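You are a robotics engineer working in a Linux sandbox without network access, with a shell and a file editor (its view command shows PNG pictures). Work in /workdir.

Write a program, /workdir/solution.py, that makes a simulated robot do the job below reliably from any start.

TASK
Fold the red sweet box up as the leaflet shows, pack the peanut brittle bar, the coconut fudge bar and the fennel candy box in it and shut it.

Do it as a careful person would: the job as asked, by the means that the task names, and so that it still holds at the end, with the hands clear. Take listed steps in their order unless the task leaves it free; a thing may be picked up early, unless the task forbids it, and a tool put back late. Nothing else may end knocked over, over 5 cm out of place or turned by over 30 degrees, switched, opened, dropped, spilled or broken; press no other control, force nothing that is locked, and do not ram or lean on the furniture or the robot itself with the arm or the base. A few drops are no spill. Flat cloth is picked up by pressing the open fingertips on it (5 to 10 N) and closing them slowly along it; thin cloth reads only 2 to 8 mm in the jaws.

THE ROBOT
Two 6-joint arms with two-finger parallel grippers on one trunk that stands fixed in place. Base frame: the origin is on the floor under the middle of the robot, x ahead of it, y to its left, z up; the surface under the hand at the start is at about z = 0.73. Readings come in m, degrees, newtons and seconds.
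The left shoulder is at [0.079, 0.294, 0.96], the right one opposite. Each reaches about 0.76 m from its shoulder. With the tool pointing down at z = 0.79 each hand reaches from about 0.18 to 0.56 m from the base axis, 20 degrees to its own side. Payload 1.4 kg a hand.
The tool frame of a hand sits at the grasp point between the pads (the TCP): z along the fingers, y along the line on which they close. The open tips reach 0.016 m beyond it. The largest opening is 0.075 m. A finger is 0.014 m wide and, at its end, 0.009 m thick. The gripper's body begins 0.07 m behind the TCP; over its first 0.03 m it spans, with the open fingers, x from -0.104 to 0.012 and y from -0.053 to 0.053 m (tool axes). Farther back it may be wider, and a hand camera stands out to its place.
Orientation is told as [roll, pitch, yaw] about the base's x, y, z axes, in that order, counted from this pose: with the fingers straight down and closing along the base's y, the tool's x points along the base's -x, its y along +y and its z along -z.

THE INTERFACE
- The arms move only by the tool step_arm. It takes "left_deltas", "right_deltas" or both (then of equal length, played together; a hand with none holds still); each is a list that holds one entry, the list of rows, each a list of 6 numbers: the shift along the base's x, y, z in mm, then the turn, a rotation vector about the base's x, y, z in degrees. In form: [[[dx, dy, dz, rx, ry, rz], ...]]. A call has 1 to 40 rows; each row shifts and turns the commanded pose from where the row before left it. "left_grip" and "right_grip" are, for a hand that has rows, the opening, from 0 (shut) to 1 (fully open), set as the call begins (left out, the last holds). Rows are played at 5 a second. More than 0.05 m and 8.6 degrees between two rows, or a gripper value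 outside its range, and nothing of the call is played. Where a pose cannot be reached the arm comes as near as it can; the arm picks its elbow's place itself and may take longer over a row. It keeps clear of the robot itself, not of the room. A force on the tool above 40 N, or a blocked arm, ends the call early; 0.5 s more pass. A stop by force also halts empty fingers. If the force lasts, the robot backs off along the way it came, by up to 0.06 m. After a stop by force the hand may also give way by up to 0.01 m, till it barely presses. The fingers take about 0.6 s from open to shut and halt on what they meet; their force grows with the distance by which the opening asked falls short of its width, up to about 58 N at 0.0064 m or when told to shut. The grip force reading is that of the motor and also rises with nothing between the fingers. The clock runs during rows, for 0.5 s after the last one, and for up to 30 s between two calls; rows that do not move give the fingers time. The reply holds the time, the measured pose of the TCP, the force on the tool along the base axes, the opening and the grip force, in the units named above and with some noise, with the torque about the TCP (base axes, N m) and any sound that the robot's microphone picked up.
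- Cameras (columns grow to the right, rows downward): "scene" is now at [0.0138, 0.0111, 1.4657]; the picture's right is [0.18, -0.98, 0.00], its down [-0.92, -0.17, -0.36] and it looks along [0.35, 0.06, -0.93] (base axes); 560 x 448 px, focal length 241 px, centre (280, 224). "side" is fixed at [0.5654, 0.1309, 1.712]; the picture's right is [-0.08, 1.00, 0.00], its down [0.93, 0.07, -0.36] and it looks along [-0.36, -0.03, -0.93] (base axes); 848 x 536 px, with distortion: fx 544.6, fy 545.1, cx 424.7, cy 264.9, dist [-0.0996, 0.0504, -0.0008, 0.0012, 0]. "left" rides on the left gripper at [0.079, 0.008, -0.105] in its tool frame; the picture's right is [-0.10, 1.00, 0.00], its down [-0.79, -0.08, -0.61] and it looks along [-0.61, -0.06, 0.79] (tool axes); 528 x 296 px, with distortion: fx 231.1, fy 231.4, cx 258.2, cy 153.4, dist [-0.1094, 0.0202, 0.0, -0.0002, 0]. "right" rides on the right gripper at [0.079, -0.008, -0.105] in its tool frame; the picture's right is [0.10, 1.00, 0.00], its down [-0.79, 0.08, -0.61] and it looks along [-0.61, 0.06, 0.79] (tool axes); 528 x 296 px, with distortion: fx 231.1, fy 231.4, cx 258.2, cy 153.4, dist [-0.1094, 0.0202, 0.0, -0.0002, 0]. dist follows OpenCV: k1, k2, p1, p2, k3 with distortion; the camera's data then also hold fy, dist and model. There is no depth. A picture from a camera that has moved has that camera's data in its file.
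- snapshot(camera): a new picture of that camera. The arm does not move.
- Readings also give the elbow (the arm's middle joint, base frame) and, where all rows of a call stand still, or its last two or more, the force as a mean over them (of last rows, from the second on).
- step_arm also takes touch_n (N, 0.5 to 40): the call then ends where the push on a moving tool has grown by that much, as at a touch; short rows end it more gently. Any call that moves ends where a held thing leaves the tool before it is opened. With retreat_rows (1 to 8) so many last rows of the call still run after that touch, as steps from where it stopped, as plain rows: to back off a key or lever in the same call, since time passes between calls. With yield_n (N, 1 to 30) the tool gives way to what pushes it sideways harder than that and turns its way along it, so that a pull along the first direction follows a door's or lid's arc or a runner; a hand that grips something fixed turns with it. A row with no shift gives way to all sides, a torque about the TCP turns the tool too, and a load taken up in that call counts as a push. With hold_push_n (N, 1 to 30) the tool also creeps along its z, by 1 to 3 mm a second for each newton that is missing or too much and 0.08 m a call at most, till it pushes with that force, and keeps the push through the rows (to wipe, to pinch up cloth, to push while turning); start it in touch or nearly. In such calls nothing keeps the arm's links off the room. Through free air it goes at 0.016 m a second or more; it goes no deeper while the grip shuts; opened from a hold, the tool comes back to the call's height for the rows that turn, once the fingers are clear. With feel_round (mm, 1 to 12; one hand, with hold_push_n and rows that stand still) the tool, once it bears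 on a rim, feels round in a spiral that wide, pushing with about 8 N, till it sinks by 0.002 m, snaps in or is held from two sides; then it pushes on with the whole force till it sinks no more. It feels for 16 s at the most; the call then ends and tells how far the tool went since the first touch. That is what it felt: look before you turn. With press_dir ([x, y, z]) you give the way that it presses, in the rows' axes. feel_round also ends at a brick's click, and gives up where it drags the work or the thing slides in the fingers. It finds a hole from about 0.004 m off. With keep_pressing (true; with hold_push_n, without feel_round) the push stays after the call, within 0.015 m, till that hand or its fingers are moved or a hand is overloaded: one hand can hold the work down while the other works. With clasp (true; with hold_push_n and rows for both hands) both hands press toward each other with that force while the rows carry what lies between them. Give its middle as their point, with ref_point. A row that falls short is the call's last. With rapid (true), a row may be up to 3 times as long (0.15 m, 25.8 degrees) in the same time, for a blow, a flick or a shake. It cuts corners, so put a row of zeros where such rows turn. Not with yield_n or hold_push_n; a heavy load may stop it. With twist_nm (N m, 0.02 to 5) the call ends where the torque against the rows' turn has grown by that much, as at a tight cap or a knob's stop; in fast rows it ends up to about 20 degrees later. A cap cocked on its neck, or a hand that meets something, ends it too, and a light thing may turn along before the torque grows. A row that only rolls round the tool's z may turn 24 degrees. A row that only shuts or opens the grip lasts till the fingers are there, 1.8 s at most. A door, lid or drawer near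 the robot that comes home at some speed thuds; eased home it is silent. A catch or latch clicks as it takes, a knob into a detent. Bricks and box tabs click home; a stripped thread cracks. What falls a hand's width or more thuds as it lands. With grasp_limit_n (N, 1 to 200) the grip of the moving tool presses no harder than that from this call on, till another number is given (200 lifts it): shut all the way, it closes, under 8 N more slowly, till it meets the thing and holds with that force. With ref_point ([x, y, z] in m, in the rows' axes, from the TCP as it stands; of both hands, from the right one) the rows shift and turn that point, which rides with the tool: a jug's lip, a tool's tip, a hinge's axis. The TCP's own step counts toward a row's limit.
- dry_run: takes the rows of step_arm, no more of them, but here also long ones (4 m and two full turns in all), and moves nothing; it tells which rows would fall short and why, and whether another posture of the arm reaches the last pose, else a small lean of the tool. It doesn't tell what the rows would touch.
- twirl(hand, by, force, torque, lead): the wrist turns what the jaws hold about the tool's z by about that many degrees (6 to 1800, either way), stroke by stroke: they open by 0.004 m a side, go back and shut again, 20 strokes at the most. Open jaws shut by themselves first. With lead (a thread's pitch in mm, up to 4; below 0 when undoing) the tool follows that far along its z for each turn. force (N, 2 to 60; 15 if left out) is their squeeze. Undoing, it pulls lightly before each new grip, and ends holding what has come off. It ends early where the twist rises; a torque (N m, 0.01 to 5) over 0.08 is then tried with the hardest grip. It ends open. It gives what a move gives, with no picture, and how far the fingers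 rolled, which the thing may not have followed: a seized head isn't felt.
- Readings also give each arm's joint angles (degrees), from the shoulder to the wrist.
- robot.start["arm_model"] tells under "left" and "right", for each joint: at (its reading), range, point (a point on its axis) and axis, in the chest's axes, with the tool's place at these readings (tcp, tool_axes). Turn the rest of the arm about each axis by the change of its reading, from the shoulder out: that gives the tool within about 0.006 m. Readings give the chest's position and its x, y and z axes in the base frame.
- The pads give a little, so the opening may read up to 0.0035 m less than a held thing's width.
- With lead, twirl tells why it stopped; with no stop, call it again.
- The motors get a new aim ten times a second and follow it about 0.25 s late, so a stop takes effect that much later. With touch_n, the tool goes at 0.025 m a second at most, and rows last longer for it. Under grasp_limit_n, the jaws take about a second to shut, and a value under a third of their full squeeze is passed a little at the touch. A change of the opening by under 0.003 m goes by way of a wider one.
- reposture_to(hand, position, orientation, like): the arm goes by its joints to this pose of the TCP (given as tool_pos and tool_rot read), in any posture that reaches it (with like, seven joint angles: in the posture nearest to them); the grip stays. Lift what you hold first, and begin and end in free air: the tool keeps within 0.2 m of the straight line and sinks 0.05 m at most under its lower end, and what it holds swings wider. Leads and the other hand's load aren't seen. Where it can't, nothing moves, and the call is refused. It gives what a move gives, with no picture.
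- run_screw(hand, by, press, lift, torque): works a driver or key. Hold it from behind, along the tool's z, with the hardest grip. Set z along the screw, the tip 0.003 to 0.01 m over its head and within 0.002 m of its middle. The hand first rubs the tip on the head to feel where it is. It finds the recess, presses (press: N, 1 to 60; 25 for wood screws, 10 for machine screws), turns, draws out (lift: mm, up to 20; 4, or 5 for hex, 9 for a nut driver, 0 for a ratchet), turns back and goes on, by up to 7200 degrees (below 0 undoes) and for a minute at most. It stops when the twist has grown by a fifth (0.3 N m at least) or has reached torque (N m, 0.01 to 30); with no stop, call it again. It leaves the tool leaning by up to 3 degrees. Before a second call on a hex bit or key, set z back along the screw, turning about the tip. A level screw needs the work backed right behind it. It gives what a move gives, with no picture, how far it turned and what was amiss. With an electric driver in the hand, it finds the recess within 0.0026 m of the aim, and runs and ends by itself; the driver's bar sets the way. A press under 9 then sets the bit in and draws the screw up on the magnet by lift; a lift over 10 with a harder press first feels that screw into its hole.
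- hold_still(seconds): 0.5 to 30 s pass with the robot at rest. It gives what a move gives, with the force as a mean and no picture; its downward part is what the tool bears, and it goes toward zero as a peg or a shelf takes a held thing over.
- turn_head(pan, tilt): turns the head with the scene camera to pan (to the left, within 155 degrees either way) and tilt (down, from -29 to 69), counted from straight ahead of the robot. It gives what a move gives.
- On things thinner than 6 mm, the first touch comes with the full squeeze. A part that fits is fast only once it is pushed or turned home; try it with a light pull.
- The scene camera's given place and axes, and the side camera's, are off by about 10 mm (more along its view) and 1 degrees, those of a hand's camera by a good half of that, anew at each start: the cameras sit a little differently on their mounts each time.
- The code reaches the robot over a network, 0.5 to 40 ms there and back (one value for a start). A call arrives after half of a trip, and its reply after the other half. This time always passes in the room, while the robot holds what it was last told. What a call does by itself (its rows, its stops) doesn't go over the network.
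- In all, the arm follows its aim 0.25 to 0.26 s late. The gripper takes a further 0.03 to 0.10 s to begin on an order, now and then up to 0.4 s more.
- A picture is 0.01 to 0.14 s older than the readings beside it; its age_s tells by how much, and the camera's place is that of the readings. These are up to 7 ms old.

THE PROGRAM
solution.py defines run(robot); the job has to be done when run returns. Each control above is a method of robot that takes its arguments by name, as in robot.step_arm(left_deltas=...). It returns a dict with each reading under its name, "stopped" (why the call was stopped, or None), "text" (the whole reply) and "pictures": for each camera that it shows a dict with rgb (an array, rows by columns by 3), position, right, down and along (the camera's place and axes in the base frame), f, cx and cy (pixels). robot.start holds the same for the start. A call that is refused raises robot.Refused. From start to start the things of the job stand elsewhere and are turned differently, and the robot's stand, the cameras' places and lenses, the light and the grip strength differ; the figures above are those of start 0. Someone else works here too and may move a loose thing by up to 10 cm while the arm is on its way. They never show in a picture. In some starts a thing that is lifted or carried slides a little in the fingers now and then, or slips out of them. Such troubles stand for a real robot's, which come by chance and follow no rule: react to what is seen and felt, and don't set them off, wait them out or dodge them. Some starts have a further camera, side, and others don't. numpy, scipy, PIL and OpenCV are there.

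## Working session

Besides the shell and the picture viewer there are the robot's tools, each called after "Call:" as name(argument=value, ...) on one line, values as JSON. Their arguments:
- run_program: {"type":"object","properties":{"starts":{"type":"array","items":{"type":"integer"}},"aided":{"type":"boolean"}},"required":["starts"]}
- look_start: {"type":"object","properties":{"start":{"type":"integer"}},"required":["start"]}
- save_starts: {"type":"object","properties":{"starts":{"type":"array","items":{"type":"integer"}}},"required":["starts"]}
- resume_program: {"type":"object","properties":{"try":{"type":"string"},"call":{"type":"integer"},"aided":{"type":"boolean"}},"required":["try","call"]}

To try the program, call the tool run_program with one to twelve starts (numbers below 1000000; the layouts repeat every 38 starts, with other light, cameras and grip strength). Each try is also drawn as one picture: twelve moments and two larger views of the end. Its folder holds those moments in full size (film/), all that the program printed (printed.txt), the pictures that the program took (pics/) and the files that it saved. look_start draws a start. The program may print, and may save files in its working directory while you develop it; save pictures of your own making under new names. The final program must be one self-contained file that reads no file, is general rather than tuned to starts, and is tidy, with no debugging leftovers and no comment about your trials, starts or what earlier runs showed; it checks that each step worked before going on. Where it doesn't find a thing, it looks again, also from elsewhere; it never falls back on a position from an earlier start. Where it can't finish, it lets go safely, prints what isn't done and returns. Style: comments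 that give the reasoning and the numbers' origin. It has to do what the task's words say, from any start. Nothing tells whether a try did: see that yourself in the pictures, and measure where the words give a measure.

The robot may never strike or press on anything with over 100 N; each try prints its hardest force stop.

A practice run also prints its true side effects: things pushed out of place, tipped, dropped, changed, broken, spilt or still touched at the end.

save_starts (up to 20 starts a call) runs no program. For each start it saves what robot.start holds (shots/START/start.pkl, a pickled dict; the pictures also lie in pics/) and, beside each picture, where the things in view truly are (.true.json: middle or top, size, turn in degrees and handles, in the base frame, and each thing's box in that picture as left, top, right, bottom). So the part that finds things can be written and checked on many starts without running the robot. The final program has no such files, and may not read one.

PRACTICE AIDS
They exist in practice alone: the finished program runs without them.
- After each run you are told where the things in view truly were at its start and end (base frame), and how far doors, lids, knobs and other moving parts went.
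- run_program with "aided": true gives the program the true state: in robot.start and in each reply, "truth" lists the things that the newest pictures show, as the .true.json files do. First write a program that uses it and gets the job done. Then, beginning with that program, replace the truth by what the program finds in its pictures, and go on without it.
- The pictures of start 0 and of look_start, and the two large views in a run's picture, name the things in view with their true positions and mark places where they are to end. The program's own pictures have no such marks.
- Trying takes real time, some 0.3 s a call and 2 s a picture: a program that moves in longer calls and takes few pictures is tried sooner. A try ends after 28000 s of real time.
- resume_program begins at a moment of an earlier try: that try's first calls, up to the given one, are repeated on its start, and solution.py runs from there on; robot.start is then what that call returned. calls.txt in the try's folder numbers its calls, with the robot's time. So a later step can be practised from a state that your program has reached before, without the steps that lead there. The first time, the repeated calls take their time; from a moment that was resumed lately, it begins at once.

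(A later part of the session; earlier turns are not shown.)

```bash
cd /workdir; ls; wc -l src/* model.py core.py
```

```text
__pycache__
core.py
dp.py
e1_walls.py
feas.py
geo.py
lib0.py
model.py
mont.py
pics
plan.py
runs
shots
solution.py
src
start0
survey.py
t1.py
t10.py
t11.py
t12.py
t13.py
t14.py
t15.py
t16.py
t17.py
t18.py
t19.py
t2.py
t20.py
t21.py
t22.py
t23.py
t24.py
t25.py
t26.py
t27.py
t28.py
t29.py
t3.py
t30.py
t31.py
t4.py
t5.py
t6.py
t7.py
t8.py
t9.py
v
vis0.py
  168 src/10_geometry.py
   90 src/20_blank.py
  150 src/30_arm.py
  573 model.py
  154 core.py
 1135 total
```

```bash
cd /workdir; cat src/10_geometry.py src/20_blank.py src/30_arm.py
```

```text
"""Fold the red sweet box (a roll-end tray with a tuck lid), pack the three sweets in it and shut it.

Lengths are in mm, angles in degrees, forces in N. The world frame is the robot's base frame with z = 0 on the
table. Poses are 4 x 4 matrices, and most functions take whole arrays of them.

The box frame has its origin in the middle of the box's floor, y toward the lid and x toward the right side wall.
The box is symmetric, so every move is written for the right hand and the right side; the left hand plays it mirrored.
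"""
import cv2
import numpy as np
from scipy.ndimage import distance_transform_edt, map_coordinates
from scipy.optimize import least_squares
from scipy.spatial import cKDTree
from scipy.spatial.transform import Rotation

DEG = np.pi / 180
TABLE = 730                 # height of the table in the base frame
RIGHT, LEFT = 1, -1
EYE = np.eye(4)
X, Y, Z = np.eye(3)


class Trouble(Exception):
    """A step did not go as planned: the hands let go, and the program looks again before it goes on."""


# ---------------------------------------------------------------------------------------------------- geometry

def sin(a):
    return np.sin(a * DEG)


def cos(a):
    return np.cos(a * DEG)


def atan2(y, x):
    return np.arctan2(y, x) / DEG


def wrap(a):
    return (a + 180) % 360 - 180


def norm(v):
    return np.linalg.norm(v, axis=-1)


def unit(v):
    return v / np.maximum(norm(v), 1e-9)[..., None]


def dot(a, b):
    return (a * b).sum(-1)


def vector(*parts):
    return np.stack(np.broadcast_arrays(*parts), -1).astype(float)


def twist(axis, point=(0, 0, 0)):
    """Generator of the turns about a line."""
    matrix = np.zeros((4, 4))
    matrix[:3, :3] = np.cross(np.eye(3), axis)
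    matrix[:3, 3] = -matrix[:3, :3] @ point
    return matrix


def screw(generator, angle):
    angle = np.asarray(angle)[..., None, None]
    return EYE + sin(angle) * generator + (1 - cos(angle)) * (generator @ generator)


TWISTS = [twist(axis) for axis in (X, Y, Z)]


def rx(angle):
    return screw(TWISTS[0], angle)


def ry(angle):
    return screw(TWISTS[1], angle)


def rz(angle):
    return screw(TWISTS[2], angle)


def shift(offset):
    pose = np.tile(EYE, np.shape(offset)[:-1] + (1, 1))
    pose[..., :3, 3] = offset
    return pose


def frame(x, y, z, origin=(0, 0, 0)):
    pose = shift(origin + 0. * z)
    pose[..., :3, :3] = np.stack([x, y, z], -1)
    return pose


def nudge(step):
    """Pose from a shift and a rotation vector (six numbers)."""
    pose = shift(step[..., :3])
    turns = Rotation.from_rotvec(step[..., 3:].reshape(-1, 3), degrees=True)
    pose[..., :3, :3] = turns.as_matrix().reshape(pose[..., :3, :3].shape)
    return pose


def difference(a, b):
    """The shift and the rotation vector that lead from pose b to pose a."""
    turn = a[..., :3, :3] @ np.swapaxes(b[..., :3, :3], -1, -2)
    turn = Rotation.from_matrix(turn.reshape(-1, 3, 3)).as_rotvec(degrees=True).reshape(turn.shape[:-1])
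    return np.concatenate([a[..., :3, 3] - b[..., :3, 3], turn], -1)


def between(a, b, t):
    """Poses on the straight way from a to b."""
    part = nudge(np.multiply.outer(t, difference(b, a)))
    part[..., :3, :3] = part[..., :3, :3] @ a[:3, :3]
    part[..., :3, 3] += a[:3, 3]
    return part


inv = np.linalg.inv


def put(pose, points):
    """Points (one, or rows of them) carried by a pose or by an array of poses."""
    if np.ndim(points) == 1:
        return pose[..., :3, :3] @ points + pose[..., :3, 3]
    return points @ np.swapaxes(pose[..., :3, :3], -1, -2) + pose[..., None, :3, 3]


def lying(x, y, yaw):
    """Pose of a thing on the table."""
    return shift(vector(x, y, 0)) @ rz(yaw)


def place_of(pose):
    return vector(pose[..., 0, 3], pose[..., 1, 3], atan2(pose[..., 1, 0], pose[..., 0, 0]))


class Grid:
    """Square cells over a rectangle; arrays over it are indexed by x, then y."""

    def __init__(self, low, high, cell):
        self.low, self.cell = np.array(low, float), cell
        xs, ys = (np.arange(a, b, cell) for a, b in zip(low, high))
        self.points = vector(xs[:, None], ys, 0)
        self.shape = np.array(self.points.shape[:2])

    def index(self, points):
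        return (points[..., :2] - self.low) / self.cell

    def read(self, values, points):
        i = np.clip(np.rint(self.index(points)).astype(int), 0, self.shape - 1)
        return values[i[..., 0], i[..., 1]]

    def fill(self, *outlines):
        mask = np.zeros(self.shape, np.uint8)
        for outline in outlines:
            cv2.fillPoly(mask, [np.rint(16 * self.index(outline)[:, ::-1]).astype(np.int32)], 1, shift=4)
        return mask > 0

    def distance(self, mask):
        """Distance from the marked cells; negative among them."""
        return self.cell * (distance_transform_edt(~mask) - distance_transform_edt(mask)).astype(np.float32)


# ---------------------------------------------------------------------------------------------------- the box

CARD = 3                    # thickness; the creases turn about the card's middle


def mirrored(outline):
    return [(-x, y) for x, y in outline[::-1]]


def whole(half):
    return half + mirrored(half)


# The flat blank, measured in rectified pictures. For each panel: its parent, a point of its crease, the direction
# from the crease to its free end, and its outline (counterclockwise). Angles are 0 when flat, positive folded in.
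EAR = [(89.9, 62.8), (142, 62.8), (145.3, 65.5), (145.3, 106), (123, 119.5), (89.9, 122.5)]
PANELS = {
    'base': (None, (0, 0), X, whole([(93.3, -59), (93.3, 59)])),
    'front': ('base', (0, -59), -Y, whole([(0, -113.5), (7.4, -116.6), (10.5, -124), (89.9, -123.5), (89.9, -59)])),
    'back': ('base', (0, 59), Y, whole([(89.9, 59), (89.9, 123.8)])),
    'lid': ('back', (0, 123.8), Y, whole([(82, 123.8), (82, 238.5)])),
    'flap': ('lid', (0, 238.5), Y, whole([(78.3, 238.5), (78.3, 279), (75.8, 288), (69, 294.8), (60, 297.3)])),
}
SIDE_PANELS = {
    'front ear': ('front', (89.9, 0), X, [(x, -y) for x, y in EAR[::-1]]),
    'back ear': ('back', (89.9, 0), X, EAR),
    'outer': ('base', (93.3, 0), X, [(93.3, -60.3), (158.3, -60.3), (158.3, 60.3), (93.3, 60.3)]),
    'top': ('outer', (158.3, 0), X, [(158.3, -56), (165.1, -56), (165.1, 56), (158.3, 56)]),
    'inner': ('top', (165.1, 0), X, [(165.1, -56), (228.5, -54), (228.5, 54), (165.1, 56)]),
    'wing': ('lid', (82, 0), X, [(82, 126.5), (95, 129.5), (108, 137.5), (124, 153.5), (138.5, 175),
                                 (138.5, 212.5), (82, 232)]),
}


def on_side(name, side):
    return 'left ' + name if side == LEFT and name in SIDE_PANELS else name


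PANELS |= SIDE_PANELS
PANELS |= {on_side(name, LEFT): (on_side(parent, LEFT), (-x, y), -out, mirrored(outline))
           for name, (parent, (x, y), out, outline) in SIDE_PANELS.items()}
NAMES = list(PANELS)
PARENTS = [NAMES.index(parent or 'base') for parent, _, _, _ in PANELS.values()]
OUTLINES = [vector(*np.transpose(outline), CARD / 2) for _, _, _, outline in PANELS.values()]
CREASES = np.array([twist(np.cross(out, Z), (*point, CARD / 2)) for _, point, out, _ in PANELS.values()])
RIDES_ON = np.eye(len(NAMES), dtype=bool)           # [i, j]: panel i moves when crease j turns
for child, parent in enumerate(PARENTS):
    RIDES_ON[child] |= RIDES_ON[parent]

SHEET = Grid((-290, -185), (290, 360), 1)
OUTSIDE = [SHEET.distance(SHEET.fill(outline)) for outline in OUTLINES]      # in-plane distance from each panel
MIDDLE = np.array([0, 59, 0.])                      # the flat blank's centre of area


def frames(angles):
    """For each panel, the pose that takes it from the flat blank to its folded place in the box frame."""
    poses = screw(CREASES, [angles.get(name, 0) for name in NAMES])
    for child, parent in enumerate(PARENTS):
        poses[child] = poses[parent] @ poses[child]
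    return poses


def panel(name, angles):
    return frames(angles)[NAMES.index(name)]


def corners(angles):
    return np.vstack([put(pose, outline) for pose, outline in zip(frames(angles), OUTLINES)])


def card_distance(points, angles):
    """Distance from points in the box frame to the nearest panel."""
    nearest = np.inf
    for pose, outside in zip(inv(frames(angles)), OUTSIDE):
        flat = put(pose, points)
        nearest = np.minimum(nearest, np.hypot(np.maximum(SHEET.read(outside, flat), 0), flat[..., 2] - CARD / 2))
    return nearest - CARD / 2


def edge_samples(spacing):
    """Points along all panel outlines, with their outward normals and their panels' numbers."""
    rows = []
    for number, outline in enumerate(OUTLINES):
        for a, b in zip(outline, np.roll(outline, -1, 0)):
            count = int(norm(b - a) / spacing)
            rows += [(*(a + (b - a) * (i + .5) / count), *np.cross(unit(b - a), Z), number) for i in range(count)]
    rows = np.array(rows)
    return rows[:, :3], rows[:, 3:6], rows[:, 6].astype(int)


# ---------------------------------------------------------------------------------------------------- the arms

# The joints are soft. These figures, per joint from the shoulder out, were fitted to the hand cameras' true places.
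FRICTION = np.array([.27, .85, .6, .5, .42, .45])       # how far a moving joint trails its command
SAG = np.array([.03, -.1, .35, -.2, 0, .03])            # where it rests, counted from its command
SOFTNESS = 1 / DEG / np.array([72, 65, 80, 12, 12.5, 12.5])     # degrees for each N m of outer load
FLEX = np.array([0, .05, .01, .48, .86, .71])           # unread bending, degrees for each N m of the arm's weight
GIVE = np.array([.06, .07, .06, .07, .11, .1])          # unread share of the lag behind the command
MASSES = np.array([0, 1.4, 1, .5, .4, .6])              # kg, the link after each joint

# What differs from start to start, with its mean and spread: the six joints' zeros, the shift and turn of the
# shoulder, and the shift and turn of the tool.
ERROR_MEAN = np.array([0, 0, .3, 0, 0, 0, 0, 0, 0, 0, -.85, 0, 1.65, 0, 0, 0, 0, 0])
ERROR_SPREAD = np.array([.3, .4, .4, 3, 2, 3, 12, 4, 4, .2, .3, .2, .5, .5, .5, .3, .3, .3])


class Arm:
    """Where an arm truly is, and which commands put it where it should be."""

    def __init__(self, side, start):
        self.side, self.name = side, 'right' if side == RIGHT else 'left'
        model = start['arm_model'][self.name]
        self.live = [0, 1, 3, 4, 5, 6]                  # the third of the seven listed joints is a dummy
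        chest = Z * (1000 * start['chest position'][2] - TABLE)
        self.axes = unit(np.array(model['axis'], float)[self.live])
        self.points = 1000 * np.array(model['point'])[self.live] + chest
        self.twists = np.array([twist(axis, point) for axis, point in zip(self.axes, self.points)])
        self.zero = np.array(model['at'])[self.live]
        self.low, self.high = np.array(model['range'], float)[self.live].T
        left, _, right = np.linalg.svd(np.array(model['tool_axes']))
        self.tool = frame(*(left @ right), 1000 * np.array(model['tcp']) + chest)
        self.errors = ERROR_MEAN.copy()
        self.read(start)
        self.reset()

    def read(self, reply):
        roll, pitch, yaw = reply[self.name + '_tool_rot']
        position = 1000 * np.array(reply[self.name + '_tool_pos']) - TABLE * Z
        self.reported = shift(position) @ rz(yaw) @ ry(pitch) @ rx(roll) @ ry(180)
        # The joints are told to 0.1 degree only, so they are trimmed to fit the finer tool position.
        joints = np.array(reply[self.name + '_joint angles'])[self.live]
        pose, axes, points = self.forward(joints)
        lever = np.cross(axes, pose[:3, 3] - points) * DEG
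        self.joints = joints + lever @ np.linalg.solve(lever.T @ lever + 12 * np.eye(3), position - pose[:3, 3])
        self.width = 1000 * reply[self.name + '_gripper_width']

    def reset(self):
        """After a stop the robot takes the measured pose as its command."""
        self.command, self.commanded = self.reported, self.joints
        self.planned, self.lead = self.joints, np.zeros(6)
        self.aim = self.pose()
        self.force, self.point = np.zeros(3), np.zeros(3)

    def forward(self, joints):
        """The ideal arm's tool pose, joint axes and a point on each axis."""
        links = screw(self.twists, joints - self.zero)
        for i in range(1, 6):
            links[..., i, :, :] = links[..., i - 1, :, :] @ links[..., i, :, :]
        axes = dot(links[..., :3, :3], self.axes[:, None])
        points = dot(links[..., :3, :3], self.points[:, None]) + links[..., :3, 3]
        return links[..., 5, :, :] @ self.tool, axes, points

    def true(self, joints, lag=0, errors=None):
        """Like forward, with the arm's errors and its bending under its own weight."""
        errors = self.errors if errors is None else errors
        pose, axes, points = self.forward(joints)
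        centres = (points + points[..., [0, 2, 3, 4, 4, 5], :]) / 2
        centres[..., 4, :], centres[..., 5, :] = points[..., 5, :], put(pose, -100 * Z)
        outward = np.triu(np.ones((6, 6))) * MASSES
        weight = -9.81e-3 * np.cross(axes, outward @ centres - outward.sum(1)[:, None] * points)[..., 2]
        lag = lag + np.zeros(6)
        play = .2 * np.tanh(lag / .17) * (np.arange(6) == 0)        # backlash of the first joint
        pose, axes, points = self.forward(joints + errors[..., :6] + FLEX * weight + GIVE * lag + play)
        shoulder = shift(self.points[0]) @ nudge(errors[..., 6:12]) @ shift(-self.points[0])
        return shoulder @ pose @ nudge(errors[..., 12:]), axes, points

    def pose(self):
        return self.true(self.joints, self.joints - self.commanded)[0]

    def inverse(self, pose):
        """Joint readings for tool poses in closed form, good to a degree or so. The lengths are the arm model's."""
        x, y, z = np.moveaxis(pose[..., :3, :3], -1, 0)
        wrist = put(pose, np.array([-44, 0, -166.3])) - self.errors[6:9] - (*self.points[0, :2], self.points[1, 2])
        bearing = atan2(wrist[..., 1], wrist[..., 0])
        out, across = vector(cos(bearing), sin(bearing), 0), vector(-sin(bearing), cos(bearing), 0)
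        pitch = atan2(dot(z, out), z[..., 2]) % 360
        ahead = cos(pitch)[..., None] * out - sin(pitch)[..., None] * Z
        u, v = norm(wrist[..., :2]) - 20 - 74 * sin(pitch), wrist[..., 2] - 74 * cos(pitch)
        upper, fore, crook = 264, np.hypot(60, 245), atan2(60, 245)
        stretch = (u * u + v * v - upper ** 2 - fore ** 2) / (2 * upper * fore)
        bend = np.arccos(np.clip(stretch, -1, 1)) / DEG
        shoulder = atan2(u, v) - atan2(fore * sin(bend), upper + fore * cos(bend))
        elbow = bend + crook
        joints = vector(self.side * bearing, shoulder, elbow - 200 * np.maximum(stretch - 1, 0),
                        pitch - shoulder - elbow, np.arccos(np.clip(self.side * dot(z, across), -1, 1)) / DEG,
                        self.side * atan2(-dot(ahead, y), dot(ahead, x)))
        return joints - self.errors[:6]

    def margin(self, joints):
        """Degrees to the nearest joint limit; an elbow under 25 degrees counts as stretched out."""
        return np.minimum(np.minimum(joints - self.low, self.high - joints).min(-1), joints[..., 2] - 25)

    def solve(self, poses, lag=0, joints=None):
        """Joint readings at which the tool truly has these poses, and by how much each pose is missed."""
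        joints = self.inverse(poses) if joints is None else joints
        weights = np.array([1, 1, 1, 3.5, 3.5, 3.5])                # a degree counts as 3.5 mm
        for _ in range(10):
            joints = np.clip(joints, self.low + .6, self.high - .6)
            pose, axes, points = self.true(joints, lag)
            miss = difference(poses, pose) * weights
            if np.abs(miss).max() < .05:
                break
            effect = np.concatenate([np.cross(axes, pose[..., None, :3, 3] - points) * DEG, axes], -1) * weights
            normal = effect @ np.swapaxes(effect, -1, -2) + .003 * np.eye(6)
            joints = joints + np.clip(np.linalg.solve(normal, effect @ miss[..., None])[..., 0], -15, 15)
        return np.clip(joints, self.low + .6, self.high - .6), norm(miss)

    def torques(self, joints, force, point):
        """N m at each joint for a force at a point of the tool."""
        pose, axes, points = self.forward(joints)
        return np.cross(axes, put(pose, point)[..., None, :] - points) @ force / 1000

    def rows(self, poses, force, point):
        """Rows for step_arm that take the tool through the poses while its push changes to the given force.

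        Each joint is commanded ahead by its friction, in the direction in which it moves, and by its share of the
        force: that is all that makes the soft arm arrive within a millimetre, or press with a known force.
        """
        joints, miss = self.solve(poses, -self.lead)
        if miss.max() > 20:
            raise Trouble(f'the {self.name} arm cannot reach')
        share = np.linspace(0, 1, len(poses) + 1)[1:, None]
        load = SOFTNESS * ((1 - share) * self.torques(joints, self.force, self.point)
                           + share * self.torques(joints, force, point))
        joints = self.solve(poses, -self.lead - load, joints)[0]
        pressing = self.force.any()
        last = self.planned if pressing else self.joints
        leads = [self.lead if pressing else self.commanded - self.joints + SAG]
        for change in np.diff(np.vstack([last, joints]), axis=0):
            leads.append(np.clip(leads[-1] + 4 * change, -FRICTION, FRICTION))
        joints = self.solve(poses, -np.array(leads[1:]) - load, joints)[0]
        commanded = np.clip(joints + leads[1:] + load - SAG, self.low + .6, self.high - .6)
        commands = np.concatenate([[self.command], self.forward(commanded)[0]])
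        self.command, self.commanded, self.planned, self.lead = commands[-1], commanded[-1], joints[-1], leads[-1]
        self.aim, self.force, self.point = poses[-1], force, point
        rows = difference(commands[1:], commands[:-1])
        parts = 1 + np.maximum(norm(rows[:, :3]) / 49, norm(rows[:, 3:]) / 8.5).astype(int)     # a row's limits
        return np.repeat(rows / parts[:, None], parts, 0)
```

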